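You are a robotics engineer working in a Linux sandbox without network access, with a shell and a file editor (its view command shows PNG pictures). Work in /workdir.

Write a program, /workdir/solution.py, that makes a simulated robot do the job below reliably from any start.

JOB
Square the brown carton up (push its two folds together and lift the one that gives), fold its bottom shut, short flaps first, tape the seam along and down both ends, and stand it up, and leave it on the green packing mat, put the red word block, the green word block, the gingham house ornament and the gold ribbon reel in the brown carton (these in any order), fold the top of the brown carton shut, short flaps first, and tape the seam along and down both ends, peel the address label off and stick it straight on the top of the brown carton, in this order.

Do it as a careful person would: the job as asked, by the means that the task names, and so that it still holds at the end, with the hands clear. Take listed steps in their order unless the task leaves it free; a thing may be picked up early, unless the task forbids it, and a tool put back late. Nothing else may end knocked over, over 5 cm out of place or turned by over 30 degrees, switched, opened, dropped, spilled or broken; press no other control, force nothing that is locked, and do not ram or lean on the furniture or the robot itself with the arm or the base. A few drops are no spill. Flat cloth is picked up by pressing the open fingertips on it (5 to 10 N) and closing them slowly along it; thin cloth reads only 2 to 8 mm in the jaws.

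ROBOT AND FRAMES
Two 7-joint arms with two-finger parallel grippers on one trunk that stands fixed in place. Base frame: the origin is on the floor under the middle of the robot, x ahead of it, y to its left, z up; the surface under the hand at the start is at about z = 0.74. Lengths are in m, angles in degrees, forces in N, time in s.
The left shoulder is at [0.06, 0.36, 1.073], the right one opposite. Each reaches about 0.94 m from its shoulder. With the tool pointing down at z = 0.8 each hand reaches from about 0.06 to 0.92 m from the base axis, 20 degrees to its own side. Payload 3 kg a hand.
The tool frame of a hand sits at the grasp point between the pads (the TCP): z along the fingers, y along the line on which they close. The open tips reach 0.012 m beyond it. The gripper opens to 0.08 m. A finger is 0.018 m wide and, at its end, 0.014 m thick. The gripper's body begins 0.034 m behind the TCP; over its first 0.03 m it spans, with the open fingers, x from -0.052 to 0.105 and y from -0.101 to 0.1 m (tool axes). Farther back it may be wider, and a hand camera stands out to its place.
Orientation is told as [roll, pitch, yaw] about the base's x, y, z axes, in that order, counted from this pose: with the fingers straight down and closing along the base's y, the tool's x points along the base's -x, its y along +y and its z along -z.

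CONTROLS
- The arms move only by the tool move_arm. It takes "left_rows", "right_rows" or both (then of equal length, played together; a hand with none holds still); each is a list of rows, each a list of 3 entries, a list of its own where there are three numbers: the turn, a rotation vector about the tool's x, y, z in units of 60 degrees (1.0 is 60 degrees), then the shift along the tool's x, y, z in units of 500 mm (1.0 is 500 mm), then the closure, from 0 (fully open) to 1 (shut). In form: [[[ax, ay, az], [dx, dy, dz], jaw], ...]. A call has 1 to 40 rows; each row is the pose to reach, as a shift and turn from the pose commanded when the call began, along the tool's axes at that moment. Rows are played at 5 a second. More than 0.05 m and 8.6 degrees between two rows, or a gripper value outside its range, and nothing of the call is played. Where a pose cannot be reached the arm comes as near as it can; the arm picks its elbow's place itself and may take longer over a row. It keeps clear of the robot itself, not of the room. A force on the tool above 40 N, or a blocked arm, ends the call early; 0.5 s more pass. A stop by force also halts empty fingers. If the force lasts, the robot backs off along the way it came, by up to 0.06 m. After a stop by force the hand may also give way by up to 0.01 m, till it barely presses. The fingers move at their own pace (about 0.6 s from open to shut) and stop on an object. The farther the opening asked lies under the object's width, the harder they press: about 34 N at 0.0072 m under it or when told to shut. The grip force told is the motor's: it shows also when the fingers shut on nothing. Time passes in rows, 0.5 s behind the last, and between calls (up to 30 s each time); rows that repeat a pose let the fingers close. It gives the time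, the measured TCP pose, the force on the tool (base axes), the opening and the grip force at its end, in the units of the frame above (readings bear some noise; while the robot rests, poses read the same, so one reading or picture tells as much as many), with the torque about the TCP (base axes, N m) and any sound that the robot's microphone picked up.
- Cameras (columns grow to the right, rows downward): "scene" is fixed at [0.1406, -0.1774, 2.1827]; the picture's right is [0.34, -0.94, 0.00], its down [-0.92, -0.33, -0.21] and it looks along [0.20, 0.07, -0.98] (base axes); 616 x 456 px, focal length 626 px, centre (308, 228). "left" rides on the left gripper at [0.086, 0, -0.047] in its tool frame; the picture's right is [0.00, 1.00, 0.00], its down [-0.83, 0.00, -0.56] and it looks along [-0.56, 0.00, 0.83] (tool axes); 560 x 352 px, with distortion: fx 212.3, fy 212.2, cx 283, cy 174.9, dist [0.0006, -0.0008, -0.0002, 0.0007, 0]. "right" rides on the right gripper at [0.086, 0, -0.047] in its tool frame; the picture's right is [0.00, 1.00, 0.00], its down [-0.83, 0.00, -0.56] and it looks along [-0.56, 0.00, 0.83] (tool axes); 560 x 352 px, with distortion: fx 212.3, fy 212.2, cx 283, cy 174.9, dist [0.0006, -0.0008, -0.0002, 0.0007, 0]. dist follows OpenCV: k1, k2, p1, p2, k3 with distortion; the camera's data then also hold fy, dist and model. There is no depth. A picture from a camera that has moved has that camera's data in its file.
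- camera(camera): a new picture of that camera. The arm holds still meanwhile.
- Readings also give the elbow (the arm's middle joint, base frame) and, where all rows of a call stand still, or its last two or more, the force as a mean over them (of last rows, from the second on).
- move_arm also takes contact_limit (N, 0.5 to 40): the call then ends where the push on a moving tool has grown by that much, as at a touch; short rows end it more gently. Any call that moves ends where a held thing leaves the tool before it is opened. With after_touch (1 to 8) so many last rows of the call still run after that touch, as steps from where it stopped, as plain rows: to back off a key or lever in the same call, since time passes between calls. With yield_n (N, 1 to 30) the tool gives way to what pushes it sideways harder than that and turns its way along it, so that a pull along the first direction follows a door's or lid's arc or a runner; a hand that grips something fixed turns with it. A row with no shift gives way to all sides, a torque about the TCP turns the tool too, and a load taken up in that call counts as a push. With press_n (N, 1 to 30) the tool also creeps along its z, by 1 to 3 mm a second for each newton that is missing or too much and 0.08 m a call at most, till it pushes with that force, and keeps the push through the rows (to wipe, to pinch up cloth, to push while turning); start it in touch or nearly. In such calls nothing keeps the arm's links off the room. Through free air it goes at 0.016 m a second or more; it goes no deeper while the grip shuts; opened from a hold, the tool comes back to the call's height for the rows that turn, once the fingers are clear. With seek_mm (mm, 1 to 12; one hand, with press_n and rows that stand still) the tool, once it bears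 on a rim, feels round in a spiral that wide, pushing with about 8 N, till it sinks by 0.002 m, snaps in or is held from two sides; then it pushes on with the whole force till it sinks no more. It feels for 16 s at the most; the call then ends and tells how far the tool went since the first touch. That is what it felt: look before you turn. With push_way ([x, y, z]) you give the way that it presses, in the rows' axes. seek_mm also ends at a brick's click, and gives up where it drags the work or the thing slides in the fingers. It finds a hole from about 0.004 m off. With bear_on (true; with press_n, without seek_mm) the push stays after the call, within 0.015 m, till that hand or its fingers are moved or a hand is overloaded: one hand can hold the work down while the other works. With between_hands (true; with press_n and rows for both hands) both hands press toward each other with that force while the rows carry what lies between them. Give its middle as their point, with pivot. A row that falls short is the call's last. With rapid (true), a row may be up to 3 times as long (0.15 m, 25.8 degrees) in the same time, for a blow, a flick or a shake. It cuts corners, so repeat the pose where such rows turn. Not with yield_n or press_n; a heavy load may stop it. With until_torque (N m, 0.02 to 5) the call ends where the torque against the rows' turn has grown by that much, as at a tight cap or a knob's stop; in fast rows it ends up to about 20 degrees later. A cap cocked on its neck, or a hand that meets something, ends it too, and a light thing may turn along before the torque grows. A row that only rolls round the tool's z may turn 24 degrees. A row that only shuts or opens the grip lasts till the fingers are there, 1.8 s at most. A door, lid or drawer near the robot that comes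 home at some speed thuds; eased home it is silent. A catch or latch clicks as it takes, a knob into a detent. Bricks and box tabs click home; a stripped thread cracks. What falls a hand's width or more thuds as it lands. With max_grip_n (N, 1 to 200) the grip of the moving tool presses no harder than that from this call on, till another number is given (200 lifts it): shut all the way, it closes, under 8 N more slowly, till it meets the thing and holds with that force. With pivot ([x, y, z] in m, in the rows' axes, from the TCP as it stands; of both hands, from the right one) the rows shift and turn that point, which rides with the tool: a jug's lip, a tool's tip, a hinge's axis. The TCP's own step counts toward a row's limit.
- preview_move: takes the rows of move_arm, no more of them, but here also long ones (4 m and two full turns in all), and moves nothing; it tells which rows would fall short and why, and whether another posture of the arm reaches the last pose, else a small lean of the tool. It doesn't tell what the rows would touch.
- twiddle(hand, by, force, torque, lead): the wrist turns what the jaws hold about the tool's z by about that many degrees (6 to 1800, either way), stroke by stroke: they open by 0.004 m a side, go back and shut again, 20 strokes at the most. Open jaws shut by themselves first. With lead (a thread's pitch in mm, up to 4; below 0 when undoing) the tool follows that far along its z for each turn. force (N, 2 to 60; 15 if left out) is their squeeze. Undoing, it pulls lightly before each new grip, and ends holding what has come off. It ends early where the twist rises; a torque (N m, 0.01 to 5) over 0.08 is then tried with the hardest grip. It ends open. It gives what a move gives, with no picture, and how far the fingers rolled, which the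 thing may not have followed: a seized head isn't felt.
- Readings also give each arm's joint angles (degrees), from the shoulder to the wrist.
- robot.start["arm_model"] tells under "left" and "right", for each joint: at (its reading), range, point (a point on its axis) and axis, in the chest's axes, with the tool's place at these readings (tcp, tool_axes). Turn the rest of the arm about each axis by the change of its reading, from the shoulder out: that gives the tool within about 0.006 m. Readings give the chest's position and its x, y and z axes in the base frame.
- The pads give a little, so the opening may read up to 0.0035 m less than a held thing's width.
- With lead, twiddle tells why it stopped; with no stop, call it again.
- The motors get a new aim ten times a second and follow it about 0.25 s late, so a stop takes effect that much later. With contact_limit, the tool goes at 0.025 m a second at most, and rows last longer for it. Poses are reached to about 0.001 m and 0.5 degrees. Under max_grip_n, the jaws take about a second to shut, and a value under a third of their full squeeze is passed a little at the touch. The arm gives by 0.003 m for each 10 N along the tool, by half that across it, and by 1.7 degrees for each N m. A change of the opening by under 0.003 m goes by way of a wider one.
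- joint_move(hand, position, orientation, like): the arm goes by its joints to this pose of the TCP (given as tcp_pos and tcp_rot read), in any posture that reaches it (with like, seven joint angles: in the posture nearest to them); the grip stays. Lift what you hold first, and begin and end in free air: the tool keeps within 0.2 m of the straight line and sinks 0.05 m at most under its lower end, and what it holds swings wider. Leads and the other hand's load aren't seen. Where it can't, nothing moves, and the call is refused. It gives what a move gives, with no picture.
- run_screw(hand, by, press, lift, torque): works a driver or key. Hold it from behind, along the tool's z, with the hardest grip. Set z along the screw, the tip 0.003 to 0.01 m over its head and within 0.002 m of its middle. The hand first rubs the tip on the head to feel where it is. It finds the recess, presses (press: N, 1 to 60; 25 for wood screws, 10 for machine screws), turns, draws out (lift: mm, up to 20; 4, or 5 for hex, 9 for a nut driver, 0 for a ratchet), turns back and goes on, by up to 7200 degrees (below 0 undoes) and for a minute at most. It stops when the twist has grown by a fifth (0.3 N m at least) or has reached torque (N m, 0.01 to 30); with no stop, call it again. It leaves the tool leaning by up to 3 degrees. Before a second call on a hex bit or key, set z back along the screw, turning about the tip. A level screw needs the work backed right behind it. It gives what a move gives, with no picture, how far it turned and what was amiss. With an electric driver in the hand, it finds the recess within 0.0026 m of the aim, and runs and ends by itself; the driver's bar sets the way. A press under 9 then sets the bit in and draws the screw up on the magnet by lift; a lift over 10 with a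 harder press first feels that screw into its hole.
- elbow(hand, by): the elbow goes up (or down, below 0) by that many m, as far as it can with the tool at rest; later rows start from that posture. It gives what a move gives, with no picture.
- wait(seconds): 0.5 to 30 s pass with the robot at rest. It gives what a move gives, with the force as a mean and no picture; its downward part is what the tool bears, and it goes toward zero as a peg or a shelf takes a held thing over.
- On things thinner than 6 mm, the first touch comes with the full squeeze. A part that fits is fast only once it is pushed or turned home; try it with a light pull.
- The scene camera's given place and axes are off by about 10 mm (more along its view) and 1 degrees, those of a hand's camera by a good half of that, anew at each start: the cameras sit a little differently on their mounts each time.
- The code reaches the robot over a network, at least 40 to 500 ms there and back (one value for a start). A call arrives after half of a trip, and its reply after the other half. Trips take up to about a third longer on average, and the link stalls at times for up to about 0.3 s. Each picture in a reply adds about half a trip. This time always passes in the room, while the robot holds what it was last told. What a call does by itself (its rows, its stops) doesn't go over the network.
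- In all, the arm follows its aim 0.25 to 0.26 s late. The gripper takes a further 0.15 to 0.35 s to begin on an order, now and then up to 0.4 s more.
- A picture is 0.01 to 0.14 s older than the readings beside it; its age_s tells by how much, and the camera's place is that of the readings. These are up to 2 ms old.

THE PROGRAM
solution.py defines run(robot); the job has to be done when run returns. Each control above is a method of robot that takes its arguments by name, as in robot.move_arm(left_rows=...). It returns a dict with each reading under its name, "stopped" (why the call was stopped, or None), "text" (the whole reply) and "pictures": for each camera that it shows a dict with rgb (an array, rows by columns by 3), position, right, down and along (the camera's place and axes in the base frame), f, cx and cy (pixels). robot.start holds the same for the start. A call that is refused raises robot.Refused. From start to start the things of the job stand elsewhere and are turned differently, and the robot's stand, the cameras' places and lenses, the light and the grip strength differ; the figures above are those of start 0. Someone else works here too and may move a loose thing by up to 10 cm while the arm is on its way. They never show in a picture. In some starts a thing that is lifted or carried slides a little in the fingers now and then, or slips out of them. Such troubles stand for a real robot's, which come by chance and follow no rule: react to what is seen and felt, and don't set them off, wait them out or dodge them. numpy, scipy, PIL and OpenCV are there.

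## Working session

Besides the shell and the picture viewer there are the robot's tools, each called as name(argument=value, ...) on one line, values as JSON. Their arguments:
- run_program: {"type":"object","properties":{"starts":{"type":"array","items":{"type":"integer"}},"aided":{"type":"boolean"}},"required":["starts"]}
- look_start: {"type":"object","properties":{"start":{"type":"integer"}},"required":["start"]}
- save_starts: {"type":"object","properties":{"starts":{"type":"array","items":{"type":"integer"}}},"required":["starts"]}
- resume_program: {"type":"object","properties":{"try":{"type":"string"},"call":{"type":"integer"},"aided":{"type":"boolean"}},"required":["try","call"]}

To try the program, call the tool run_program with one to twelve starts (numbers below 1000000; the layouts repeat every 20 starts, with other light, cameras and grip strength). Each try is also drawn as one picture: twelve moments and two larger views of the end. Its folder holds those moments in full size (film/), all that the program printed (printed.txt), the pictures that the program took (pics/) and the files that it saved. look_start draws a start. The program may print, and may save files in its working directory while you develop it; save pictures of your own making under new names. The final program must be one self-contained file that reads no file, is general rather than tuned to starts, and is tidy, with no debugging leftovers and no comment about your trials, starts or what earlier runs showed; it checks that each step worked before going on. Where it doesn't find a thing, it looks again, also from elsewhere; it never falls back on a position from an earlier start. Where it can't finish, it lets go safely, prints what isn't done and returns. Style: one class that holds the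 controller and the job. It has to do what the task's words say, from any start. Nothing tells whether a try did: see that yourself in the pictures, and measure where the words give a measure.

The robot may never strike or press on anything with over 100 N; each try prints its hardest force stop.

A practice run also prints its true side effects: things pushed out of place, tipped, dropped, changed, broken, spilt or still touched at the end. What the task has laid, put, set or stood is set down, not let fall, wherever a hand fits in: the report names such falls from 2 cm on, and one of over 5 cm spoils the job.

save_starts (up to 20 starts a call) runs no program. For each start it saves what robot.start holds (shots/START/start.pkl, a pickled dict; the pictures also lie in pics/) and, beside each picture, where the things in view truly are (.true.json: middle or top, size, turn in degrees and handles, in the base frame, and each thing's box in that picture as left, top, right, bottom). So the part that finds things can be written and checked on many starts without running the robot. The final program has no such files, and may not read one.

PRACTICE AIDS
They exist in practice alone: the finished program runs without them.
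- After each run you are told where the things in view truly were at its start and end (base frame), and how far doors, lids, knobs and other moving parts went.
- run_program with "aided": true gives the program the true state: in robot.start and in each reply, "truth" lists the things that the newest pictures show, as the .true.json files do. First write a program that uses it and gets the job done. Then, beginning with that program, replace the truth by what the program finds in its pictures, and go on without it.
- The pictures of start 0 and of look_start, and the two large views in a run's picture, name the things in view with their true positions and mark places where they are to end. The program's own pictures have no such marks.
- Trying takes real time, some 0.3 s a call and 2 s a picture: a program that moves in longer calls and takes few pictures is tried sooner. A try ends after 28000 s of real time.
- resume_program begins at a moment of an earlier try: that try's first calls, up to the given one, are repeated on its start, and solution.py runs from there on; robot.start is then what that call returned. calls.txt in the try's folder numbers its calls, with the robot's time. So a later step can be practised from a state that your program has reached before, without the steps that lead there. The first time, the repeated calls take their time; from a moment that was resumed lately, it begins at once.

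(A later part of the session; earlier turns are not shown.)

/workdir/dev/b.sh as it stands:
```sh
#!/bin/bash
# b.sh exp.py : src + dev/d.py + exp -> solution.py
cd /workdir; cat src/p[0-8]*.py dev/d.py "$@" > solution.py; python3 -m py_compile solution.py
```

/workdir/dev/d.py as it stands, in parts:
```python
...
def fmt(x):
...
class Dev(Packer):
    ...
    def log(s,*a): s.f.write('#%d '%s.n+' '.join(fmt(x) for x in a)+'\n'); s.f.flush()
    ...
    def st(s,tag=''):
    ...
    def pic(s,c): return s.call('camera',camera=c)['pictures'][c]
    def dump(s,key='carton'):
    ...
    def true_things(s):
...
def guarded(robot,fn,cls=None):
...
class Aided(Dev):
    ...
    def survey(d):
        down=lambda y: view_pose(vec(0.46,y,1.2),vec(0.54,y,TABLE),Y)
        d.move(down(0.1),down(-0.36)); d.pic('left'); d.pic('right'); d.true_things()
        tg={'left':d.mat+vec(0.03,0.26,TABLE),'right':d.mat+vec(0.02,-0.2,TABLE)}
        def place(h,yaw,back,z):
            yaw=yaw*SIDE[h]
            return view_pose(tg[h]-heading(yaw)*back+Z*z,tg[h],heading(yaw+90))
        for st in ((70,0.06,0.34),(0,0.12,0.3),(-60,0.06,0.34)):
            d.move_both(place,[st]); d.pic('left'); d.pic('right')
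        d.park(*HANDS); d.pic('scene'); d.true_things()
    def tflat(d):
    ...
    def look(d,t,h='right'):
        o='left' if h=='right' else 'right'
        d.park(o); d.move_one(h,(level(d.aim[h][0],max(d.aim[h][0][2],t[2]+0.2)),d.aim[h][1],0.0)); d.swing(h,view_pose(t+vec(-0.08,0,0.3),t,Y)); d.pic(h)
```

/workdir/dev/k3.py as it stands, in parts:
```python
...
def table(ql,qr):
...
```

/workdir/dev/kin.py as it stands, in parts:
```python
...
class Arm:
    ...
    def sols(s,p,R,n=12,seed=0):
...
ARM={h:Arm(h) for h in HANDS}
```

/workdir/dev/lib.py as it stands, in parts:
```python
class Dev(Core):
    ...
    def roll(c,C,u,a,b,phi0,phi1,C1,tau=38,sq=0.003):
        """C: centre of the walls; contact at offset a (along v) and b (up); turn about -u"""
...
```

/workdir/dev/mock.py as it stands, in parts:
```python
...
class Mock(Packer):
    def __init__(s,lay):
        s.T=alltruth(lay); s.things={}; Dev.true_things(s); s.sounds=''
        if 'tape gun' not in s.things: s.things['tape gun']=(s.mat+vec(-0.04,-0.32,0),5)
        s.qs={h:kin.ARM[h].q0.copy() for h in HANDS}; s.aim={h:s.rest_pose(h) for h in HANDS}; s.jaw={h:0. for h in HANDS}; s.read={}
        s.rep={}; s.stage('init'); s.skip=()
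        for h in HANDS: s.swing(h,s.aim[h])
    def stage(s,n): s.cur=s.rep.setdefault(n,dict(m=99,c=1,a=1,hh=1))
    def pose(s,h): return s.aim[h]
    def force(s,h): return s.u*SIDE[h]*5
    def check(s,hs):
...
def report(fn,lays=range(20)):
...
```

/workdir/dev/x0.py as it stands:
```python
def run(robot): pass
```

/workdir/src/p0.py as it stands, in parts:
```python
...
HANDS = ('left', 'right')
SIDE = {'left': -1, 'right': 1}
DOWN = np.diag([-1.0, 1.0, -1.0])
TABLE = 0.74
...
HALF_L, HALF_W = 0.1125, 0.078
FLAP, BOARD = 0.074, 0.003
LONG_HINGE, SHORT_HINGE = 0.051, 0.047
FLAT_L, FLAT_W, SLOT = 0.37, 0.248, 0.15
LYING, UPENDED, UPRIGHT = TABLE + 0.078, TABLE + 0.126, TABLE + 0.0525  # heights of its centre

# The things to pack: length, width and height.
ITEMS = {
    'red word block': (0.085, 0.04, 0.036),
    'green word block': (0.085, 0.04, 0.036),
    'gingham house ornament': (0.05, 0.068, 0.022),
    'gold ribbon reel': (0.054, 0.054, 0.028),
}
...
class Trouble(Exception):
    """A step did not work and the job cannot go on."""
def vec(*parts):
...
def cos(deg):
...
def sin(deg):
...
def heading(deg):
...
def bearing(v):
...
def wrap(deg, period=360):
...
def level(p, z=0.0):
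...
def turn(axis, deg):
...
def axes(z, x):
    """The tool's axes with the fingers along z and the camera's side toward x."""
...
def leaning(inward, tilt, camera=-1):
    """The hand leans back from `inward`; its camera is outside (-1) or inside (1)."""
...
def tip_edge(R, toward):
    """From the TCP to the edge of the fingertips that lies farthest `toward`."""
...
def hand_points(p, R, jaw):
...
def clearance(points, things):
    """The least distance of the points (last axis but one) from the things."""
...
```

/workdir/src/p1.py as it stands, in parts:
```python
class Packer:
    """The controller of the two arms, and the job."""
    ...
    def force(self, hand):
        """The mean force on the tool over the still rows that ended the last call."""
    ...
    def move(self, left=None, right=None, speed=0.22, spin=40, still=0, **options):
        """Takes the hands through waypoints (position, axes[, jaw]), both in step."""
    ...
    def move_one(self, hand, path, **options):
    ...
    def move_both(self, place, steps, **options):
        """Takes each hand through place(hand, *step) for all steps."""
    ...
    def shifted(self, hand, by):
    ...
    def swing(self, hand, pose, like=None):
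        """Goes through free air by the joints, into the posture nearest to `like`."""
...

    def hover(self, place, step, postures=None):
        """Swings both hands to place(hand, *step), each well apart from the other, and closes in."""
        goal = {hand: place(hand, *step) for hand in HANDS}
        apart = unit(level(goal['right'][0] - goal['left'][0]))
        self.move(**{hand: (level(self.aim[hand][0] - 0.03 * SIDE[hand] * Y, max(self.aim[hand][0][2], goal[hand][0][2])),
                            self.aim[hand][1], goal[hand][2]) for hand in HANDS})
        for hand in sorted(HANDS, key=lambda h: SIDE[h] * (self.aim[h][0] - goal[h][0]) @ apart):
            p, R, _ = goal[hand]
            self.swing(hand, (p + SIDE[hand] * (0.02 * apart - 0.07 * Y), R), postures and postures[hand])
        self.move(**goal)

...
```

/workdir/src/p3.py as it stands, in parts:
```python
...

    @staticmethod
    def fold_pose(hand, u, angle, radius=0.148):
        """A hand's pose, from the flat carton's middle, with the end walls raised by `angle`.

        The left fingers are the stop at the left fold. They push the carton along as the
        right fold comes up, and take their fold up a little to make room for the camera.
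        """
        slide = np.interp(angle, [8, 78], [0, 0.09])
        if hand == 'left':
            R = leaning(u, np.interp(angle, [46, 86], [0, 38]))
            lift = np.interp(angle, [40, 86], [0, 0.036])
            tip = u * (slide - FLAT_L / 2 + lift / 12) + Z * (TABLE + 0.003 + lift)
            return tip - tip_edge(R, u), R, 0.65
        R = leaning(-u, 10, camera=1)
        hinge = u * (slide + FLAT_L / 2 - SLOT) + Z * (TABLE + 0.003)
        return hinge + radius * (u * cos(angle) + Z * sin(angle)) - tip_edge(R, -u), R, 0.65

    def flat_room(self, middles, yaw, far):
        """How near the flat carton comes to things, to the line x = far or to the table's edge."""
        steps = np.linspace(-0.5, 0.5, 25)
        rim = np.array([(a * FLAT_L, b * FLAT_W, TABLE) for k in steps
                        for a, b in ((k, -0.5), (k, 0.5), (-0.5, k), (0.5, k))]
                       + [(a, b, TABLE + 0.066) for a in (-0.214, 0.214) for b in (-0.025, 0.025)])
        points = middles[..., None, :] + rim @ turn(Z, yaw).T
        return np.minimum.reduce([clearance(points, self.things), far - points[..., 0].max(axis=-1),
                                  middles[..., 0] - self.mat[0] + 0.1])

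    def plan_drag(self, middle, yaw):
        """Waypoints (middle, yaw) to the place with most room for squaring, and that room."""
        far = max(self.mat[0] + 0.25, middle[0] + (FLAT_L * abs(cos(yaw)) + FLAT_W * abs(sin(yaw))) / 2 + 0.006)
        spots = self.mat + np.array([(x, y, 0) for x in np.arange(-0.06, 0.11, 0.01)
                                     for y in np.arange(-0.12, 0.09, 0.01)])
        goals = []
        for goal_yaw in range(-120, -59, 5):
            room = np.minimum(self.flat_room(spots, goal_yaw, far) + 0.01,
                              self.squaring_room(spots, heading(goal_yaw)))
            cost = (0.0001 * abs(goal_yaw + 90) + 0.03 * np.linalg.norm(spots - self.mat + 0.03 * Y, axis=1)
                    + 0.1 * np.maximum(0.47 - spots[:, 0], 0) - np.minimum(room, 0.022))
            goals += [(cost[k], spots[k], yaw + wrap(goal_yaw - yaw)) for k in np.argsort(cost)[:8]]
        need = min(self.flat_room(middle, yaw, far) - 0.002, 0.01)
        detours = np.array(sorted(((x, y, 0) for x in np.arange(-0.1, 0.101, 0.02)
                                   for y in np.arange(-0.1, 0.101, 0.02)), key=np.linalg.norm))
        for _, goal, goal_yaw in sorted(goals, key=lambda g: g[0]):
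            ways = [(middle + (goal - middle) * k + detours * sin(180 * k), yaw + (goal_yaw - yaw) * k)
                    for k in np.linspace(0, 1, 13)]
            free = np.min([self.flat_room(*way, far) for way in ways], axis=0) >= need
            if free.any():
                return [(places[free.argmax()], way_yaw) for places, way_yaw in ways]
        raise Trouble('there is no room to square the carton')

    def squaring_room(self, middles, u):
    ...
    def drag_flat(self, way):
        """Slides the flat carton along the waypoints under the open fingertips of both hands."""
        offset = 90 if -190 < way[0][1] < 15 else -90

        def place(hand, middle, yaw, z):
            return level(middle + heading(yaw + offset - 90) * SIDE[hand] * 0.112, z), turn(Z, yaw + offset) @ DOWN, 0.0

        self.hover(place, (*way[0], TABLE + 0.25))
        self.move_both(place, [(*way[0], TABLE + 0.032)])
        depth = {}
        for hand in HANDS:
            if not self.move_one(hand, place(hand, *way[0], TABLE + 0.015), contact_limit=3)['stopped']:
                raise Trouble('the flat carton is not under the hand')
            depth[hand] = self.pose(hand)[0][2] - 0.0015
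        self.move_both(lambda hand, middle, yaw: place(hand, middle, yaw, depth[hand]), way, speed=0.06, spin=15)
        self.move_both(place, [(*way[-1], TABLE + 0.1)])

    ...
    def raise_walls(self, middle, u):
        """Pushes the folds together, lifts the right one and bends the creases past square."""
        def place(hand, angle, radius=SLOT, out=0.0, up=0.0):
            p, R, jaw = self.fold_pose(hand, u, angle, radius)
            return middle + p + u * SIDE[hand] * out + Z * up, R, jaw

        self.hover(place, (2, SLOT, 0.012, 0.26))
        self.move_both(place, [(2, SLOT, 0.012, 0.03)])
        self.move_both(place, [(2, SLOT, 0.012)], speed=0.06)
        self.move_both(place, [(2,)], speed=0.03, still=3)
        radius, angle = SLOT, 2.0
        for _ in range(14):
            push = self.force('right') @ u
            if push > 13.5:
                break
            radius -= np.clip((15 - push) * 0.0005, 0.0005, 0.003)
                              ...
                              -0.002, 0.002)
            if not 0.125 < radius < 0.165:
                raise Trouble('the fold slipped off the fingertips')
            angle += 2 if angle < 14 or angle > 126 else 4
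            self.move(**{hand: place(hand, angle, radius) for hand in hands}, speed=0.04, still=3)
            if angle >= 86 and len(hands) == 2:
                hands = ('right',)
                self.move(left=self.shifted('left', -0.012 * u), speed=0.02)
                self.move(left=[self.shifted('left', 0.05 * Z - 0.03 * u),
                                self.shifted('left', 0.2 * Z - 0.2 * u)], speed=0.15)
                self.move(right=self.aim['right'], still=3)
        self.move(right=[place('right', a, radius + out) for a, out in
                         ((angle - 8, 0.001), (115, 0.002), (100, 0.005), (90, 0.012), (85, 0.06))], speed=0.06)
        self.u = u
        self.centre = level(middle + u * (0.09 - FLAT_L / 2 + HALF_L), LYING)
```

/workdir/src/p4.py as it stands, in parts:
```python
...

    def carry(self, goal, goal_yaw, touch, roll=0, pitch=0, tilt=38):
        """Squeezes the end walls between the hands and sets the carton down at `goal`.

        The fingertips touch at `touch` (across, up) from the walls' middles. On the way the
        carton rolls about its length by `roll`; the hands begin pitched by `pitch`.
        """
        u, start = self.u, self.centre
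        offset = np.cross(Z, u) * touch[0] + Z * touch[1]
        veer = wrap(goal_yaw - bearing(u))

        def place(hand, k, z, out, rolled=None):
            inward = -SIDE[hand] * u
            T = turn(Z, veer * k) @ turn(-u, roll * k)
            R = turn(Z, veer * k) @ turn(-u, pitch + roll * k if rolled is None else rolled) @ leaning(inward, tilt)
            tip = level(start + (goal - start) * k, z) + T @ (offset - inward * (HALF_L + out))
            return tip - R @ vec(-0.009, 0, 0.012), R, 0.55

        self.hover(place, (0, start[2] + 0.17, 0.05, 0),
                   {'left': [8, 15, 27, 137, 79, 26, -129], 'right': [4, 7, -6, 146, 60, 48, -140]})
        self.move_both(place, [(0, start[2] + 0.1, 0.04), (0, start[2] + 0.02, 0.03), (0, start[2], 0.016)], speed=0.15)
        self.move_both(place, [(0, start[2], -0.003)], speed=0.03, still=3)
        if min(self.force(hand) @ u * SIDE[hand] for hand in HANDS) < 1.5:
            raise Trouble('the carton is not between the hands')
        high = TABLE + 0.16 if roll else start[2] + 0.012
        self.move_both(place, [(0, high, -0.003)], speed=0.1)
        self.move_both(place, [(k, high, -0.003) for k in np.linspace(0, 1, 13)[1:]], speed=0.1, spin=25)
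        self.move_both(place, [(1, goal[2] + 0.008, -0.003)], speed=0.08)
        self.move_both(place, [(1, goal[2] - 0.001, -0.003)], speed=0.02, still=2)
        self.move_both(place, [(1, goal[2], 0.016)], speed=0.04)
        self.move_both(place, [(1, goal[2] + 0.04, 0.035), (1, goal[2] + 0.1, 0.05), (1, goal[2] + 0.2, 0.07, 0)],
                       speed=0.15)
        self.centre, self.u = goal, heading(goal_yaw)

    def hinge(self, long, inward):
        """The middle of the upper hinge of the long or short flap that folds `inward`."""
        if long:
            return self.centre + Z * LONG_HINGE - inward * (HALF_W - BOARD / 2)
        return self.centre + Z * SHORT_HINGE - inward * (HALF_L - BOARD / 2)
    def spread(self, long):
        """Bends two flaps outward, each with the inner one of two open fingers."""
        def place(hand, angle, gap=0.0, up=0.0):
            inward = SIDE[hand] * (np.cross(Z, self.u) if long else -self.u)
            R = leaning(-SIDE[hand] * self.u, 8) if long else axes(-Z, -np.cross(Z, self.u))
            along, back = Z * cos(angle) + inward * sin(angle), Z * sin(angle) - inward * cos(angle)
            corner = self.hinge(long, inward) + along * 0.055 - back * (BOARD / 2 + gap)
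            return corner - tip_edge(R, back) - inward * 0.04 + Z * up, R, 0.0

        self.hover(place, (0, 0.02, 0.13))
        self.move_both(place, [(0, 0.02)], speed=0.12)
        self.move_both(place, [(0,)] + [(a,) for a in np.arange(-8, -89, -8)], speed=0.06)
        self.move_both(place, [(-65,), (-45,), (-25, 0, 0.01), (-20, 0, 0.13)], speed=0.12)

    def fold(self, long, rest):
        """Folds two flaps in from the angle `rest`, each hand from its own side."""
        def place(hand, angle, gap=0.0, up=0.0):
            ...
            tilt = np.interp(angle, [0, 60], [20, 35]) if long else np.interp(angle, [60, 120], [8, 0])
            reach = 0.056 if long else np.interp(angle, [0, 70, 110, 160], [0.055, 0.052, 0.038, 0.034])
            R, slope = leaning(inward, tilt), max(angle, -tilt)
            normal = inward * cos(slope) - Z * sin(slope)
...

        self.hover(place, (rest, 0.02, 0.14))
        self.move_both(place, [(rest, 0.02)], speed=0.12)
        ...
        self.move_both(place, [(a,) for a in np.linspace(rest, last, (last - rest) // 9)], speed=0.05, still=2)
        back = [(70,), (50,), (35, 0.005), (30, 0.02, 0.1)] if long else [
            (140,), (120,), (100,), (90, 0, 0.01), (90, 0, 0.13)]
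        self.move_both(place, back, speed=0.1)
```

```bash
cd /workdir; python3 - <<'E'
s=open('src/p1.py').read()
a=s.index("    def hover(")
s=s[:a]+'''    def free_height(self):
        """The height at which a hand passes over all that is on the table."""
        return (TABLE + 0.05 if self.centre is None else self.centre[2]) + 0.185

    def rise(self, *hands):
        """Lifts the hands to the free height and draws each a little to its own side."""
        paths = {}
        for hand in hands:
            p, R = self.aim[hand]
            p = level(p, max(p[2], self.free_height()))
            paths[hand] = [(p, R), (p - SIDE[hand] * 0.05 * Y, R)]
        self.move(**paths)

    def hover(self, place, step, postures=None):
        """Swings both hands to over place(hand, *step), well apart, and takes them there."""
        goal = {hand: place(hand, *step) for hand in HANDS}
        over = {hand: (level(p, max(p[2], self.free_height())), R, jaw) for hand, (p, R, jaw) in goal.items()}
        for hand in sorted(HANDS, key=lambda h: SIDE[h] * (goal[h][0] - self.aim[h][0])[1]):
            p, R, _ = over[hand]
            self.swing(hand, (p - SIDE[hand] * 0.06 * Y, R), postures and postures[hand])
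        self.move(**{hand: [over[hand], goal[hand]] for hand in HANDS})

    def rest_pose(self, hand):
        return vec(0.45, self.mat[1] + (0.42 if hand == 'left' else -0.36), 1.08), DOWN

    def park(self, hand):
        if np.linalg.norm(self.aim[hand][0] - self.rest_pose(hand)[0]) > 0.01:
            self.swing(hand, self.rest_pose(hand))

'''
open('src/p1.py','w').write(s)
s=open('src/p3.py').read()
s=s.replace("self.hover(place, (*way[0], TABLE + 0.25))\n        self.move_both(place, [(*way[0], TABLE + 0.032)])","self.hover(place, (*way[0], TABLE + 0.032))")
s=s.replace("self.move_both(place, [(*way[-1], TABLE + 0.1)])","self.rise(*HANDS)")
s=s.replace("self.hover(place, (2, SLOT, 0.012, 0.26))\n        self.move_both(place, [(2, SLOT, 0.012, 0.03)])","self.hover(place, (2, SLOT, 0.012, 0.03))")
s=s.replace("""        self.centre = level(middle + u * (0.09 - FLAT_L / 2 + HALF_L), LYING)
""","""        self.centre = level(middle + u * (0.09 - FLAT_L / 2 + HALF_L), LYING)
        self.rise(*HANDS)
""")
s=s.replace("""                    + 0.1 * np.maximum(0.47 - spots[:, 0], 0) - np.minimum(room, 0.022))
""","""                    + 0.1 * np.maximum(0.47 - spots[:, 0], 0) - np.minimum(room, 0.022))
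            wrist = np.degrees(np.arctan2(spots[:, 1] + 0.34, spots[:, 0] - 0.06)) - goal_yaw
            cost += 0.003 * np.maximum(wrist - 124, 0)
""")
open('src/p3.py','w').write(s)
s=open('src/p4.py').read()
s=s.replace("""        self.hover(place, (0, start[2] + 0.17, 0.05, 0),
                   {'left': [8, 15, 27, 137, 79, 26, -129], 'right': [4, 7, -6, 146, 60, 48, -140]})
        self.move_both(place, [(0, start[2] + 0.1, 0.04), (0, start[2] + 0.02, 0.03), (0, start[2], 0.016)], speed=0.15)
""","""        postures = {'left': [8, 15, 27, 137, 79, 26, -129], 'right': [4, 7, -6, 146, 60, 48, -140]}
        self.hover(place, (0, start[2] + 0.12, 0.025, 0), postures if roll else None)
        self.move_both(place, [(0, start[2] + 0.07, 0.025), (0, start[2], 0.016)], speed=0.15)
""")
s=s.replace("""        self.move_both(place, [(1, goal[2] + 0.04, 0.035), (1, goal[2] + 0.1, 0.05), (1, goal[2] + 0.2, 0.07, 0)],
                       speed=0.15)
        self.centre, self.u = goal, heading(goal_yaw)
""","""        self.move_both(place, [(1, goal[2] + 0.07, 0.025), (1, goal[2] + 0.13, 0.025, 0)], speed=0.15)
        self.centre, self.u = goal, heading(goal_yaw)
        self.rise(*HANDS)

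    def spot(self, x, y, z, yaw, margin=(0.025, 0.06)):
        \"\"\"The place nearest to (x, y) where the carton, and a margin round it, is clear of things.\"\"\"
        half = vec(HALF_L + margin[0], HALF_W + margin[1], 0)
        rim = np.array([(a, b, 0) for k in np.linspace(-1, 1, 21)
                        for a, b in ((k, -1), (k, 1), (-1, k), (1, k))]) * half @ turn(Z, yaw).T
        shifts = np.array([(a, b, 0) for a in np.arange(-0.03, 0.051, 0.005) for b in np.arange(-0.15, 0.1, 0.005)])
        room = clearance(vec(x, y, TABLE) + shifts[:, None] + rim, self.things)
        cost = np.linalg.norm(shifts * (2, 1, 0), axis=1) - 20 * np.minimum(room, 0.005)
        return vec(x, y, z) + shifts[cost.argmin()]
""")
s=s.replace("""            R = leaning(-SIDE[hand] * self.u, 8) if long else axes(-Z, -np.cross(Z, self.u))
""","""            R = leaning(-SIDE[hand] * self.u, 12 - 8 * SIDE[hand]) if long else axes(-Z, -np.cross(Z, self.u))
""").replace("corner = self.hinge(long, inward) + along","corner = self.hinge(long, inward) - long * 0.05 * self.u + along")
s=s.replace("""        self.hover(place, (0, 0.02, 0.13))
""","""        self.hover(place, (0, 0.02, 0.05))
""").replace("(-20, 0, 0.13)], speed=0.12)\n","(-20, 0, 0.05)], speed=0.12)\n        self.rise(*HANDS)\n")
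s=s.replace("self.hover(place, (rest, 0.02, 0.14))","self.hover(place, (rest, 0.02, 0.05))")
s=s.replace("""            reach = 0.056 if long else np.interp(angle, [0, 70, 110, 160], [0.055, 0.052, 0.038, 0.034])
""","""            reach = (np.interp(angle, [48, 65], [0.056, 0.04]) if long
                     else np.interp(angle, [0, 70, 110, 160], [0.055, 0.052, 0.038, 0.034]))
""").replace("(30, 0.02, 0.1)]","(30, 0.02, 0.03)]").replace("(90, 0, 0.01), (90, 0, 0.13)]","(90, 0, 0.01)]").replace("self.move_both(place, back, speed=0.1)\n","self.move_both(place, back, speed=0.1)\n        self.rise(*HANDS)\n")
open('src/p4.py','w').write(s)
s=open('dev/d.py').read()
s=s.replace("d.park(*HANDS); d.pic","d.park('left'); d.park('right'); d.pic").replace("d.park(o); d.move_one(h,(level(d.aim[h][0],max(d.aim[h][0][2],t[2]+0.2)),d.aim[h][1],0.0)); d.swing","d.park(o); d.swing")
open('dev/d.py','w').write(s)
s=open('dev/mock.py').read()
s=s.replace("s.sounds=''","s.sounds=''; s.centre=None").replace("s.cur=s.rep.setdefault(n,dict(m=99,c=1,a=1,hh=1))","\n        s.cur=s.rep.setdefault(n,dict(m=99,c=1,a=1,hh=1))\n        if n!='init' and n[0]!='+': s.park('left'); s.park('right')")
open('dev/mock.py','w').write(s)
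E
cat > src/p5.py <<'E'
    # ---------------------------------------------------------------- taping

    def gun_grasp(self):
        """The right hand's pose on the handle of the gun as it lies."""
        place, yaw = self.things['tape gun']
        return level(place + heading(yaw) * GUN_GRIP, GUN_HEIGHT), leaning(heading(yaw), GUN_TILT)

    def gun_pose(self, along, up, lean, across=0.0):
        """The right hand's pose with the roller's axle at this place over the carton's top.

        The gun travels along u, handle first; `lean` is its slope from the upright.
        """
        nose, side = -Z * cos(lean) - self.u * sin(lean), np.cross(Z, self.u)
        gun = np.column_stack([nose, np.cross(side, nose), side])
        roller = self.centre + self.u * along + side * across + Z * (LONG_HINGE + BOARD / 2 + up)
        return roller - gun @ (ROLLER - X * GUN_GRIP), gun @ leaning(X, GUN_TILT)

    def holder_pose(self, along, up, tilt, jaw=0.45):
        """The left hand's pose with its fingertips on both sides of the seam."""
        R = leaning(self.u, tilt)
        return self.centre + self.u * along + Z * (LONG_HINGE + BOARD / 2 + up) - tip_edge(R, -Z), R, jaw

E
python3 - <<'E'
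s=open('/workdir/src/p0.py').read()
s=s.replace("# The things to pack","""# The tape gun, in its own frame: the origin on the handle, x toward the nose, y toward the roll.
ROLLER = np.array([0.2415, -0.0305, 0.0])
GUN_GRIP, GUN_TILT, GUN_HEIGHT = 0.045, 25, TABLE + 0.029

# The things to pack""")
open('/workdir/src/p0.py','w').write(s)
E
dev/b.sh dev/x0.py
cat > dev/m1.py <<'E'
from mock import *
def tape(d,n):
    d.stage('hold'+n)
    d.swing('left',d.holder_pose(0.075,0.13,-30),[55,20,0,110,0,80,95]); d.move(left=d.holder_pose(0.075,0,-30))
    d.stage('+near'+n)
    d.swing('right',d.gun_pose(-0.15,0.03,3),[8,20,0,100,45,108,45])
    d.move(right=[d.gun_pose(*a) for a in((-0.135,-0.055,3),(-0.125,0,3),(-0.106,0.012,0),(-0.02,0.012,-25))])
    d.stage('+swap'+n)
    d.move(left=[d.holder_pose(0.08,0.06,-30)]); d.move(left=d.shifted('left',0.2*Y+0.05*Z))
    d.move(right=[d.gun_pose(*a) for a in((0.03,0.012,20),(0.1,0.012,60))])
    d.swing('left',d.holder_pose(-0.05,0.1,20)); d.move(left=d.holder_pose(-0.05,0,20))
    d.stage('+far'+n)
    d.move(right=[d.gun_pose(*a) for a in((0.13,0.012,70),(0.125,-0.055,70),(0.22,-0.04,60))])
def fn(d):
    mid,yaw=Aided.tflat(d); w=d.plan_drag(mid,yaw)
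    d.stage('drag'); d.drag_flat(w); g,gy=w[-1]; u=d.u=heading(gy)
    d.stage('square')
    def place(h,a,up=0):
        p,R,j=d.fold_pose(h,u,a); return g+p+Z*up,R,j
    d.hover(place,(2,0.03)); d.move_both(place,[(2,),(30,),(60,),(86,)]); d.move(left=d.shifted('left',0.2*Z-0.2*u)); d.move(right=[place('right',a) for a in(110,135)])
    d.centre=level(g+u*0.0175,LYING); d.rise(*HANDS)
    spot=d.spot(0.49,-0.14,0,-90); ts=d.spot(0.53,-0.12,0,-135,(0.03,0.02))
    if len(sys.argv)>1: print(fmt(d.mat[:2]),gy,'%.3f'%d.squaring_room(g,u),fmt((spot-d.mat)[:2]),fmt((ts-d.mat)[:2]))
    d.stage('move'); d.carry(level(spot,LYING),-90,(0,0.05),tilt=10)
    d.stage('roll1'); d.carry(level(spot,UPENDED),-90,(-0.02,0.045),90,-25)
    d.stage('spread'); d.spread(True)
    d.stage('shorts'); d.fold(False,0)
    d.stage('turn'); d.carry(level(ts,UPENDED),-135,(0,0.033),tilt=15)
    d.stage('longs'); d.fold(True,-46); tape(d,'')
    d.stage('back'); d.carry(level(spot,UPENDED),-90,(0,0.03),tilt=8)
    d.stage('roll2'); d.carry(level(spot,LYING),-90,(0.045,0.02),-90,65)
    d.stage('roll3'); d.carry(level(spot-0.02*Y,UPRIGHT),-90,(0.03,0.045),-90,65,tilt=28)
    d.stage('spread2'); d.spread(True); d.spread(False)
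    for k in ITEMS: d.things.pop(k)
    d.stage('shorts2'); d.fold(False,-50)
    d.stage('turn2'); d.carry(d.spot(0.53,-0.12,UPRIGHT,-135,(0.03,0.02)),-135,(0,0.033),tilt=15)
    d.stage('longs2'); d.fold(True,-46); tape(d,'2')
report(fn)
E
cd dev; export OMP_NUM_THREADS=1 OPENBLAS_NUM_THREADS=1; time python3 m1.py v
```

```text
[0.466,-0.185] -80.0 0.018 [0.024,0.04] [0.064,0.065]
[0.466,-0.185] -100.0 0.009 [0.024,0.035] [0.074,0.045]
[0.516,-0.135] -90.0 0.027 [-0.026,-0.005] [0.014,0.015]
[0.516,-0.085] -90.0 0.015 [-0.026,-0.035] [0.014,-0.025]
[0.566,-0.185] -110.0 0.028 [-0.076,0.045] [-0.036,0.055]
[0.566,-0.185] -115.0 0.005 [-0.076,0.01] [-0.036,0.055]
[0.466,-0.135] -60.0 0.022 [0.024,-0.005] [0.064,0.015]
[0.466,-0.235] -105.0 0.023 [0.024,0.025] [0.064,0.11]
[0.466,-0.135] -70.0 0.008 [0.024,-0.005] [0.064,0.015]
[0.516,-0.235] -110.0 0.027 [-0.026,0.085] [0.019,0.1]
[0.566,-0.185] -100.0 0.015 [-0.076,0.04] [-0.041,0.045]
[0.466,-0.135] -90.0 0.023 [0.024,-0.005] [0.064,0.015]
[0.466,-0.185] -90.0 0.014 [0.024,0.045] [0.064,0.065]
[0.466,-0.085] -90.0 0.000 [0.024,-0.055] [0.064,-0.035]
[0.516,-0.085] -95.0 0.024 [-0.026,-0.055] [0.014,-0.035]
[0.566,-0.085] -90.0 0.024 [-0.076,-0.055] [-0.036,-0.035]
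[0.466,-0.185] -85.0 0.015 [0.024,0.045] [0.064,0.065]
[0.466,-0.135] -60.0 0.013 [0.024,-0.005] [0.064,0.015]
[0.466,-0.185] -65.0 0.010 [0.024,0.045] [0.064,0.04]
[0.566,-0.185] -105.0 0.022 [-0.076,0.045] [-0.036,0.065]
drag     joint 10:1 1:6 7:8 l[97, 46, -65, 95, 44, 68, 118] | clr 8:-8r:gun 1:-7r:gun 3:-2r:gun | arm 10:121 | hand 10:19
square   joint 15:-98 14:-37 18:0 l[30, 36, 16, 153, -4, -33, -16] | clr 7:0l:ornament 0:7l:table 1:7l:table | arm 5:359 | hand 4:177
move     joint 1:3 3:15 16:15 r[-4, -16, 8, 171, 29, 25, -102] | clr 18:49l:feeder 13:64l:feeder 7:66r:gun | arm 18:270 | hand 11:152
roll1    joint 11:15 1:16 3:16 r[11, -14, -11, 159, 76, 37, -163] | clr 18:0l:feeder 9:3r:gun 8:3r:gun | arm 16:364 | hand 9:215
spread   joint 16:5 11:9 1:12 r[29, -26, 10, 169, 13, 35, -62] | clr 3:104l:feeder 0:116l:feeder 1:116l:feeder | arm 9:172 | hand 16:12
shorts   joint 16:24 11:25 1:26 r[-6, 0, 14, 150, 0, 31, -82] | clr 18:70l:feeder 7:84r:gun 9:84r:gun | arm 9:132 | hand 0:23
turn     joint 4:9 18:10 10:10 r[1, -13, 22, 165, 38, 17, -58] | clr 3:77l:feeder 6:77l:feeder 16:77l:feeder | arm 4:294 | hand 0:163
longs    joint 9:24 0:25 2:25 l[39, -20, 0, 150, 4, 30, -8] | clr 18:102l:feeder 7:105r:gun 8:105r:gun | arm 0:187 | hand 4:33
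hold     joint 7:28 8:28 9:28 l[4, -28, 0, 146, 0, 63, 4] | clr 9:120l:gun 7:123l:gun 16:142l:block | arm 7:240 | hand 7:58
+near    joint 9:31 1:32 0:32 r[14, 51, 2, 51, 53, 121, 88] | clr 0:230r:feeder 1:230r:feeder 2:230r:feeder | arm 1:122 | hand 0:68
+swap    joint 9:25 0:26 2:26 r[-3, -11, -17, 149, 47, 105, -29] | clr 16:102l:feeder 18:112l:feeder 0:115l:feeder | arm 1:94 | hand 0:25
+far     joint 9:20 0:21 2:21 r[-11, -10, -27, 154, 29, 106, -42] | clr 1:109r:gun 5:109r:gun 6:109r:gun | arm 1:431 | hand 0:280
back     joint 4:11 18:12 10:13 r[12, -12, 8, 163, 13, 22, -38] | clr 18:76l:feeder 3:77l:feeder 6:77l:feeder | arm 9:267 | hand 16:148
roll2    joint 11:16 1:16 3:16 r[10, -14, -9, 158, 76, 37, -163] | clr 18:0l:feeder 9:3r:gun 8:3r:gun | arm 16:364 | hand 9:215
roll3    joint 1:0 3:0 0:0 l[5, 40, 50, 138, 40, -33, -102] | clr 9:-9r:gun 18:0l:feeder 7:7r:gun | arm 9:286 | hand 16:192
spread2  joint 16:2 11:6 1:8 r[28, -11, 10, 172, 17, 17, -68] | clr 18:27l:feeder 13:38l:feeder 3:43l:feeder | arm 9:172 | hand 11:12
shorts2  joint 9:24 2:24 5:24 r[-5, 2, 7, 150, 17, 28, -102] | clr 9:26r:gun 18:39l:feeder 13:47l:feeder | arm 1:132 | hand 11:23
turn2    joint 18:8 2:9 5:9 r[6, -13, 15, 166, 37, 16, -58] | clr 16:7l:feeder 7:23r:gun 9:23r:gun | arm 16:293 | hand 0:163
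longs2   joint 9:19 0:19 1:19 l[46, 29, -3, 130, -7, -14, 7] | clr 13:60l:feeder 18:60l:feeder 9:61r:gun | arm 16:187 | hand 18:33
hold2    joint 7:28 8:28 9:28 l[4, -28, 0, 146, 0, 63, 4] | clr 9:72l:gun 7:81l:gun 8:90l:gun | arm 7:260 | hand 7:75
+near2   joint 9:38 0:39 1:39 r[15, 53, 2, 56, 51, 116, 81] | clr 0:156r:feeder 1:156r:feeder 2:156r:feeder | arm 18:165 | hand 0:68
+swap2   joint 9:25 0:25 1:25 r[-5, -1, -14, 149, 47, 99, -39] | clr 3:41l:feeder 16:41l:feeder 6:47l:feeder | arm 18:120 | hand 0:25
+far2    joint 9:20 0:21 1:21 r[-12, 4, -24, 154, 31, 98, -52] | clr 7:45r:gun 9:48r:gun 1:75r:gun | arm 9:431 | hand 0:280
real	0m34.858s
user	1m5.626s
sys	0m1.338s
```

```bash
cd /workdir; python3 - <<'E'
s=open('src/p3.py').read()
s=s.replace("""]
                       + [(a, b, TABLE + 0.066) for a in (-0.214, 0.214) for b in (-0.025, 0.025)])""","])")
s=s.replace("""        offset = 90 if -190 < way[0][1] < 15 else -90

        def place(hand, middle, yaw, z):
            return level(middle + heading(yaw + offset - 90) * SIDE[hand] * 0.112, z), turn(Z, yaw + offset) @ DOWN, 0.0
""","""        mean = (way[0][1] + way[-1][1]) / 2
        flip = 180 * (abs(wrap(mean + 90)) > 90)

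        def place(hand, middle, yaw, z):
            wrist = yaw - mean + wrap(mean + 90 - 60 * SIDE[hand], 180) + 60 * SIDE[hand]
            aside = turn(Z, yaw + flip) @ vec(0.078, -0.045, 0)
            return level(middle + SIDE[hand] * aside, z), turn(Z, wrist) @ DOWN, 0.0
""")
s=s.replace("cost += 0.003 * np.maximum(wrist - 124, 0)","cost += 0.003 * np.maximum(wrist - 136, 0)").replace("range(-120, -59, 5)","range(-120, -69, 5)")
s=s.replace("""                self.move(left=[self.shifted('left', 0.05 * Z - 0.03 * u),
                                self.shifted('left', 0.2 * Z - 0.2 * u)], speed=0.15)
""","""                p, R = self.aim['left']
                self.move(left=[(p + 0.06 * Z - 0.03 * u, R), (p + 0.2 * Z - 0.18 * u, leaning(u, 10))], speed=0.15)
""")
open('src/p3.py','w').write(s)
s=open('src/p4.py').read()
a=s.index("    def carry"); b=s.index("    def hinge")
s=s[:a]+'''    @staticmethod
    def squeeze_pose(hand, u, hold, rolled=0.0, out=0.0):
        """A hand's pose on its end wall, from the carton's centre, after a roll about its length."""
        across, up, pitch, tilt = hold
        inward = -SIDE[hand] * u
        T = turn(-u, rolled)
        R = T @ turn(-u, pitch) @ leaning(inward, tilt)
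        tip = T @ (np.cross(Z, u) * across + Z * up) - inward * (HALF_L + out)
        return tip - R @ vec(-0.009, 0, 0.012), R, 0.72 if pitch else 0.5

    def carry(self, goal, goal_yaw, hold=(0, 0.033, 0, 15), roll=0):
        """Squeezes the end walls between the hands and sets the carton down at `goal`.

        `hold` tells where the fingertips touch (across and up from the walls' middles) and how
        the hands are pitched and tilted. On the way the carton rolls about its length by `roll`.
        """
        start, yaw = self.centre, bearing(self.u)

        def place(hand, k, z, out, upright=False):
            u = heading(yaw + wrap(goal_yaw - yaw) * k)
            p, R, jaw = self.squeeze_pose(hand, u, hold, roll * k, out)
            return level(start + (goal - start) * k, z) + p, leaning(-SIDE[hand] * u, hold[3]) if upright else R, jaw

        postures = {'left': [8, 15, 27, 137, 79, 26, -129], 'right': [4, 7, -6, 146, 60, 48, -140]}
        self.hover(place, (0, start[2] + 0.11, 0.025, True), postures if roll else None)
        self.move_both(place, [(0, start[2] + 0.06, 0.025), (0, start[2], 0.016)], speed=0.15)
        self.move_both(place, [(0, start[2], -0.003)], speed=0.03, still=3)
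        if min(self.force(hand) @ self.u * SIDE[hand] for hand in HANDS) < 1.5:
            raise Trouble('the carton is not between the hands')
        high = TABLE + 0.16 if roll else start[2] + 0.012
        self.move_both(place, [(0, high, -0.003)], speed=0.1)
        self.move_both(place, [(k, high, -0.003) for k in np.linspace(0, 1, 13)[1:]], speed=0.1, spin=25)
        self.move_both(place, [(1, goal[2] + 0.008, -0.003)], speed=0.08)
        self.move_both(place, [(1, goal[2] - 0.001, -0.003)], speed=0.02, still=2)
        self.move_both(place, [(1, goal[2], 0.016)], speed=0.04)
        self.move_both(place, [(1, goal[2] + 0.06, 0.025), (1, goal[2] + 0.12, 0.025, True)], speed=0.15)
        self.centre, self.u = goal, heading(goal_yaw)
        self.rise(*HANDS)

    def spot(self, wish, yaw, holds=(), margin=(0.025, 0.055)):
        """The place nearest to `wish` where the carton and the hands that hold it are clear of things.

        `holds` lists (height of the centre, hold, rolled) for the hands' poses.
        """
        half = vec(HALF_L + margin[0], HALF_W + margin[1], 0)
        points = [np.array([(a, b, 0) for k in np.linspace(-1, 1, 21) for a, b in
                            ((k, -1), (k, 1), (-1, k), (1, k))]) * half @ turn(Z, yaw).T + Z * (TABLE + 0.02)]
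        points += [Z * z + hand_points(*self.squeeze_pose(hand, heading(yaw), hold, rolled, 0.016))
                   for z, hold, rolled in holds for hand in HANDS]
        shifts = np.array([(a, b, 0) for a in np.arange(-0.04, 0.051, 0.005) for b in np.arange(-0.13, 0.08, 0.005)])
        room = clearance(level(wish) + shifts[:, None] + np.vstack(points), self.things)
        cost = np.linalg.norm(shifts * (1.5, 1, 0), axis=1) - 10 * np.minimum(room, 0.012)
        return wish + shifts[cost.argmin()]

    def roll_over(self, hold, roll, height, x=0.49):
        """Rolls the carton a quarter turn, so that its centre ends at `height`."""
        start = self.spot(vec(0.49, -0.14, self.centre[2]), -90, [(self.centre[2], hold, 0)])
        if np.linalg.norm(start - self.centre) > 0.012 or abs(wrap(bearing(self.u) + 90)) > 6:
            self.carry(start, -90, (0, 0.045 if self.centre[2] == LYING else 0.033, 0, 10))
        self.carry(self.spot(vec(x, -0.14, height), -90, [(height, hold, roll)]), -90, hold, roll)

'''+s[b:]
open('src/p4.py','w').write(s)
s=open('dev/m1.py').read()
a=s.index("    spot=d.spot"); b=s.index("    d.stage('spread2')")
s=s[:a]+'''    if len(sys.argv)>1: print(fmt(d.mat[:2]),gy,'%.3f'%d.squaring_room(g,u))
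    d.stage('roll1'); d.roll_over((-0.028,0.05,-25,38),90,UPENDED)
    d.stage('spread'); d.spread(True)
    d.stage('shorts'); d.fold(False,0)
    d.stage('turn'); d.carry(d.spot(vec(.53,-.12,UPENDED),-135,margin=(.03,.02)),-135)
    d.stage('longs'); d.fold(True,-46); tape(d,'')
    d.stage('roll2'); d.roll_over((0.05,0.025,60,36),-90,LYING)
    d.stage('roll3'); d.roll_over((0.025,0.053,55,28),-90,UPRIGHT,0.52)
'''+s[b:]
s=s.replace("d.spot(0.53,-0.12,UPRIGHT,-135,(0.03,0.02)),-135,(0,0.033),tilt=15)","d.spot(vec(.53,-.12,UPRIGHT),-135,[(UPRIGHT,(0,.033,0,15),0)],(.03,.02)),-135)").replace("d.move(left=d.shifted('left',0.2*Z-0.2*u))","d.move(left=(d.aim['left'][0]+0.2*Z-0.2*u,leaning(u,10)))")
open('dev/m1.py','w').write(s)
E
dev/b.sh dev/x0.py; cd dev; export OMP_NUM_THREADS=1 OPENBLAS_NUM_THREADS=1; python3 m1.py | grep -v '^[+h]'
```

```text
drag     joint 11:-30 1:1 17:2 l[40, 92, 0, 12, 0, 75, -17] | clr 9:6r:gun 8:10r:gun 3:18r:gun | arm 11:142 | hand 11:20
square   joint 4:-29 0:0 14:1 r[23, -3, -9, 141, 12, 36, 119] | clr 7:0l:ornament 0:7l:table 1:7l:table | arm 5:359 | hand 0:177
roll1    joint 0:0 14:1 1:3 r[-14, -28, 13, 174, 29, 32, -87] | clr 8:11r:gun 9:13r:gun 18:15l:feeder | arm 18:273 | hand 15:152
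spread   joint 16:5 18:11 1:11 r[28, -27, 10, 169, 14, 36, -63] | clr 3:104l:feeder 11:105l:feeder 0:116l:feeder | arm 11:171 | hand 9:12
shorts   joint 16:24 18:26 1:26 r[-7, -1, 14, 150, 0, 30, -83] | clr 7:84r:gun 9:84r:gun 18:90l:feeder | arm 2:132 | hand 16:23
turn     joint 4:8 18:10 16:10 r[-2, -28, 21, 166, 33, 31, -54] | clr 3:77l:feeder 6:77l:feeder 16:77l:feeder | arm 16:294 | hand 0:163
longs    joint 9:23 0:25 2:25 l[39, -22, 0, 151, 4, 31, -9] | clr 18:105l:feeder 7:105r:gun 8:105r:gun | arm 9:187 | hand 9:33
roll2    joint 16:0 11:3 9:3 l[4, 39, 51, 135, 28, -33, -96] | clr 18:12l:feeder 6:13l:feeder 8:14r:gun | arm 9:275 | hand 0:152
roll3    joint 2:-86 5:-86 7:-86 l[38, 32, 3, 146, -1, -33, -58] | clr 8:5r:gun 16:9l:block 13:11l:feeder | arm 18:276 | hand 9:152
spread2  joint 16:4 18:11 6:13 r[29, -9, 10, 170, 16, 17, -66] | clr 13:27l:feeder 14:27l:feeder 15:27l:feeder | arm 11:168 | hand 16:12
shorts2  joint 16:25 18:28 7:28 r[-8, -1, 13, 149, 16, 32, -98] | clr 13:39l:feeder 18:39l:feeder 1:47l:feeder | arm 18:132 | hand 16:23
turn2    joint 16:8 9:8 18:9 r[-3, -30, 15, 166, 29, 34, -57] | clr 16:15l:feeder 9:23r:gun 3:25l:feeder | arm 16:293 | hand 0:163
longs2   joint 9:18 0:19 1:19 l[47, 28, -3, 132, -7, -15, 7] | clr 18:60l:feeder 13:60l:feeder 9:61r:gun | arm 16:187 | hand 9:33
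```

```bash
cd /workdir; grep -h '^\[' runs/014*/log.txt | cut -c1-140; cat > dev/k5.py <<'E'
from mock import *
for h in HANDS:
  for hold,z in (((0.05,0.025,60,36),UPENDED),((0.025,0.053,55,28),LYING),((0.025,0.053,55,34),LYING)):
    for y in (-0.14,-0.2):
        p,R,j=Packer.squeeze_pose(h,-Y,hold); p=p+vec(0.49,y,z)
        print(h,hold,y,[(np.round(q).astype(int).tolist(),round(m)) for q,m,P in kin.ARM[h].sols(p,R,n=10)[:2]])
E
cd dev; OMP_NUM_THREADS=1 python3 k5.py
```

```text
[23.7, 12.4, 19.2, 138.3, 150.2, 15.1, -201.9] [9.3, 0.5, -1.9, 157.0, 96.2, 36.9, -184.1]
[14.8, 38.7, 9.5, 97.7, 55.8, 87.4, -64.0] [-2.3, 37.9, -3.4, 95.9, 33.2, 111.1, -83.3]
left (0.05, 0.025, 60, 36) -0.14 [([5, 46, 21, 91, 42, 85, -63], 53), ([41, 48, -26, 88, 68, 103, -74], 51)]
left (0.05, 0.025, 60, 36) -0.2 [([10, 50, 22, 84, 43, 83, -59], 49), ([41, 50, -20, 82, 69, 99, -68], 49)]
left (0.025, 0.053, 55, 28) -0.14 [([8, 44, 21, 93, 35, 82, -65], 55), ([45, 46, -26, 91, 61, 99, -77], 53)]
left (0.025, 0.053, 55, 28) -0.2 [([12, 49, 22, 86, 36, 81, -60], 50), ([44, 49, -21, 83, 62, 96, -71], 50)]
left (0.025, 0.053, 55, 34) -0.14 [([6, 43, 22, 98, 40, 78, -68], 56), ([46, 45, -28, 95, 66, 97, -79], 54)]
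left (0.025, 0.053, 55, 34) -0.2 [([10, 47, 23, 91, 41, 76, -63], 52), ([45, 47, -22, 89, 67, 93, -74], 52)]
right (0.05, 0.025, 60, 36) -0.14 [([-5, 38, 2, 99, 33, 102, -83], 61), ([30, 47, -41, 96, 51, 116, -97], 52)]
right (0.05, 0.025, 60, 36) -0.2 [([-9, 39, 0, 97, 29, 105, -87], 60), ([24, 48, -41, 94, 47, 118, -101], 51)]
right (0.025, 0.053, 55, 28) -0.14 [([-3, 34, 2, 105, 27, 95, -87], 65), ([36, 44, -43, 103, 46, 108, -102], 55)]
right (0.025, 0.053, 55, 28) -0.2 [([-6, 35, 0, 104, 23, 97, -91], 64), ([28, 43, -40, 102, 40, 108, -105], 56)]
right (0.025, 0.053, 55, 34) -0.14 [([-4, 34, 2, 108, 31, 94, -89], 65), ([34, 43, -42, 105, 49, 108, -103], 56)]
right (0.025, 0.053, 55, 34) -0.2 [([-7, 34, -1, 106, 28, 97, -92], 65), ([30, 45, -44, 103, 46, 111, -107], 54)]
```

```bash
cd /workdir; python3 - <<'E'
s=open('src/p3.py').read()
s=s.replace("vec(0.078, -0.045, 0)","vec(0.078, 0.045 if wrap(mean + flip + 90) < 0 else -0.045, 0)")
open('src/p3.py','w').write(s)
s=open('src/p4.py').read()
s=s.replace("""        postures = {'left': [8, 15, 27, 137, 79, 26, -129], 'right': [4, 7, -6, 146, 60, 48, -140]}
        self.hover(place, (0, start[2] + 0.11, 0.025, True), postures if roll else None)
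""","""        self.hover(place, (0, start[2] + 0.11, 0.025, roll > 0), ROLL_POSTURES.get(roll))
""")
open('src/p4.py','w').write(s)
s=open('src/p0.py').read()
s=s.replace("# The things to pack","""# Joint angles from which the arms can roll the carton away from the robot or toward it.
ROLL_POSTURES = {90: {'left': [8, 15, 27, 137, 79, 26, -129], 'right': [4, 7, -6, 146, 60, 48, -140]},
                 -90: {'left': [12, 30, 15, 105, 50, 85, -66], 'right': [-3, 28, 0, 106, 33, 103, -86]}}

# The things to pack""")
open('src/p0.py','w').write(s)
E
cat > dev/x2.py <<'E'
def job(d):
    d.mat=vec(0.466,-0.185,0); d.u=heading(-115); d.centre=vec(0.445,-0.244,LYING); d.rise(*HANDS); d.park('left'); d.park('right'); d.pic('scene'); d.true_things()
    d.look(d.centre)
    d.roll_over((-0.028,0.05,-25,38),90,UPENDED); d.st('rolled'); d.log(d.centre); d.dump('bottom flap'); d.look(d.centre)
    d.spread(True); d.st('spread'); d.look(d.centre)
    d.fold(False,0); d.st('shorts'); d.dump('bottom flap'); d.look(d.centre)
    d.carry(d.spot(vec(.53,-.12,UPENDED),-135,margin=(.03,.02)),-135); d.st('turned'); d.log(d.centre); d.dump('bottom flap'); d.look(d.centre)
    d.fold(True,-46); d.st('longs'); d.dump('bottom flap'); d.look(d.centre)
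def run(robot): guarded(robot,job,Aided)
E
dev/b.sh dev/x2.py; cd dev; export OMP_NUM_THREADS=1 OPENBLAS_NUM_THREADS=1; python3 m1.py | grep  '^[rd]'
```

```text
drag     joint 1:1 7:2 18:9 r[24, -14, -5, 173, -3, 21, 32] | clr 8:10r:gun 3:18r:gun 11:26r:gun | arm 10:156 | hand 3:35
roll1    joint 0:0 14:1 1:3 r[-14, -28, 13, 174, 29, 32, -87] | clr 8:11r:gun 9:13r:gun 18:15l:feeder | arm 18:273 | hand 15:152
roll2    joint 11:5 9:5 2:6 l[29, 15, 12, 134, 146, 15, -204] | clr 18:12l:feeder 6:13l:feeder 8:14r:gun | arm 9:275 | hand 0:152
roll3    joint 1:-75 3:-75 6:-67 l[43, 33, 0, 144, 0, -33, -56] | clr 8:5r:gun 16:9l:block 9:11r:gun | arm 18:276 | hand 9:152
```

resume_program(try="037_start0", call=87, aided=true)

```text
start 0: the program ran to its end; ended at 242 s after 37 calls; force stops 1, the hardest at 40 N; side effects: none; picture: runs/038_start0/film.png
truly, at the start (base frame, m): green packing mat top [0.466, -0.185, 0.74], turned -90.0 degrees; red word block middle [0.48, 0.197, 0.758], turned 6.0 degrees; brown carton inside top [0.416, -0.161, 0.818], turned -80.0 degrees; green word block middle [0.363, 0.28, 0.758], turned -130.0 degrees; gingham house ornament middle [0.381, 0.039, 0.751], turned -166.0 degrees; gold ribbon reel middle [0.38, 0.152, 0.754], turned 53.0 degrees; address label middle [0.611, 0.14, 0.815], turned -110.0 degrees; label feeder middle [0.647, 0.127, 0.777], turned -110.0 degrees; brown carton back top flap middle [0.574, -0.286, 0.751], turned to 0.0 degrees (shut 90.0, open 0.0); brown carton back wall middle [0.486, -0.301, 0.751], turned to 178.0 degrees (shut 90.0, open 0.0); red tape gun middle [0.491, -0.519, 0.769], turned 24.0 degrees; brown carton back bottom flap middle [0.399, -0.316,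 0.751], turned to 0.0 degrees (shut 90.0, open 0.0); brown carton front top flap middle [0.548, -0.138, 0.742], turned to 0.0 degrees (shut 90.0, open 0.0); carton leaflet middle [0.868, -0.276, 0.873], turned -83.0 degrees; brown carton left top flap middle [0.538, -0.104, 0.748], turned to 0.0 degrees (shut 90.0, open 0.0); brown carton left wall middle [0.454, -0.119, 0.748], turned to 2.0 degrees (shut 90.0, open 0.0)
truly, at the end (base frame, m): brown carton middle [0.415, -0.149, 0.866], turned -91.0 degrees; red word block middle [0.48, 0.197, 0.758], turned 6.0 degrees; brown carton inside top [0.492, -0.15, 0.911], turned -91.0 degrees; green word block middle [0.363, 0.28, 0.758], turned -130.0 degrees; gingham house ornament middle [0.381, 0.039, 0.751], turned -166.0 degrees; gold ribbon reel middle [0.38, 0.152, 0.754], turned 53.0 degrees; address label middle [0.611, 0.14, 0.815], turned -110.0 degrees; brown carton front bottom flap middle [0.416, -0.149, 0.955], turned to 0.1 degrees (shut 90.0, open 0.0); brown carton back bottom flap middle [0.569, -0.15, 0.955], turned to 0.1 degrees (shut 90.0, open 0.0); brown carton left bottom flap middle [0.494, -0.038, 0.951], turned to 0.0 degrees (shut 90.0, open 0.0); brown carton back wall middle [0.569, -0.15, 0.866], turned to 89.9 degrees (shut 90.0, open 0.0); brown carton right bottom flap middle [0.491, -0.261, 0.951], turned to 0.1 degrees (shut 90.0, open 0.0); brown carton left wall middle [0.494, -0.038, 0.866], turned to 90.1 degrees (shut 90.0, open 0.0); brown carton right wall middle [0.491, -0.261, 0.866], turned to 90.1 degrees (shut 90.0, open 0.0); brown carton front top flap middle [0.416, -0.149, 0.778], turned to 1.5 degrees (shut 90.0, open 0.0); brown carton back top flap middle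 [0.569, -0.15, 0.778], turned to -0.1 degrees (shut 90.0, open 0.0)
truly, parts that move: brown carton back top flap turns from 90 (shut) to 0 (open) degrees: 0 at the start, -0.1 to 0.1 on the way, -0.1 at the end; brown carton back wall turns from 90 (shut) to 0 (open) degrees: 178 at the start, 45 to 178 on the way, 89.9 at the end; brown carton back bottom flap turns from 90 (shut) to 0 (open) degrees: 0 at the start, 0 to 0.1 on the way, 0.1 at the end; brown carton front top flap turns from 90 (shut) to 0 (open) degrees: 0 at the start, 0 to 1.5 on the way, 1.5 at the end; brown carton left top flap turns from 90 (shut) to 0 (open) degrees: 0 at the start, 0 to 0 on the way, 0 at the end; brown carton left wall turns from 90 (shut) to 0 (open) degrees: 2 at the start, 2 to 135 on the way, 90.1 at the end; brown carton left bottom flap turns from 90 (shut) to 0 (open) degrees: 0 at the start, 0 to 0 on the way, 0 at the end; brown carton front bottom flap turns from 90 (shut) to 0 (open) degrees: 0 at the start, 0 to 0.1 on the way, 0.1 at the end
```

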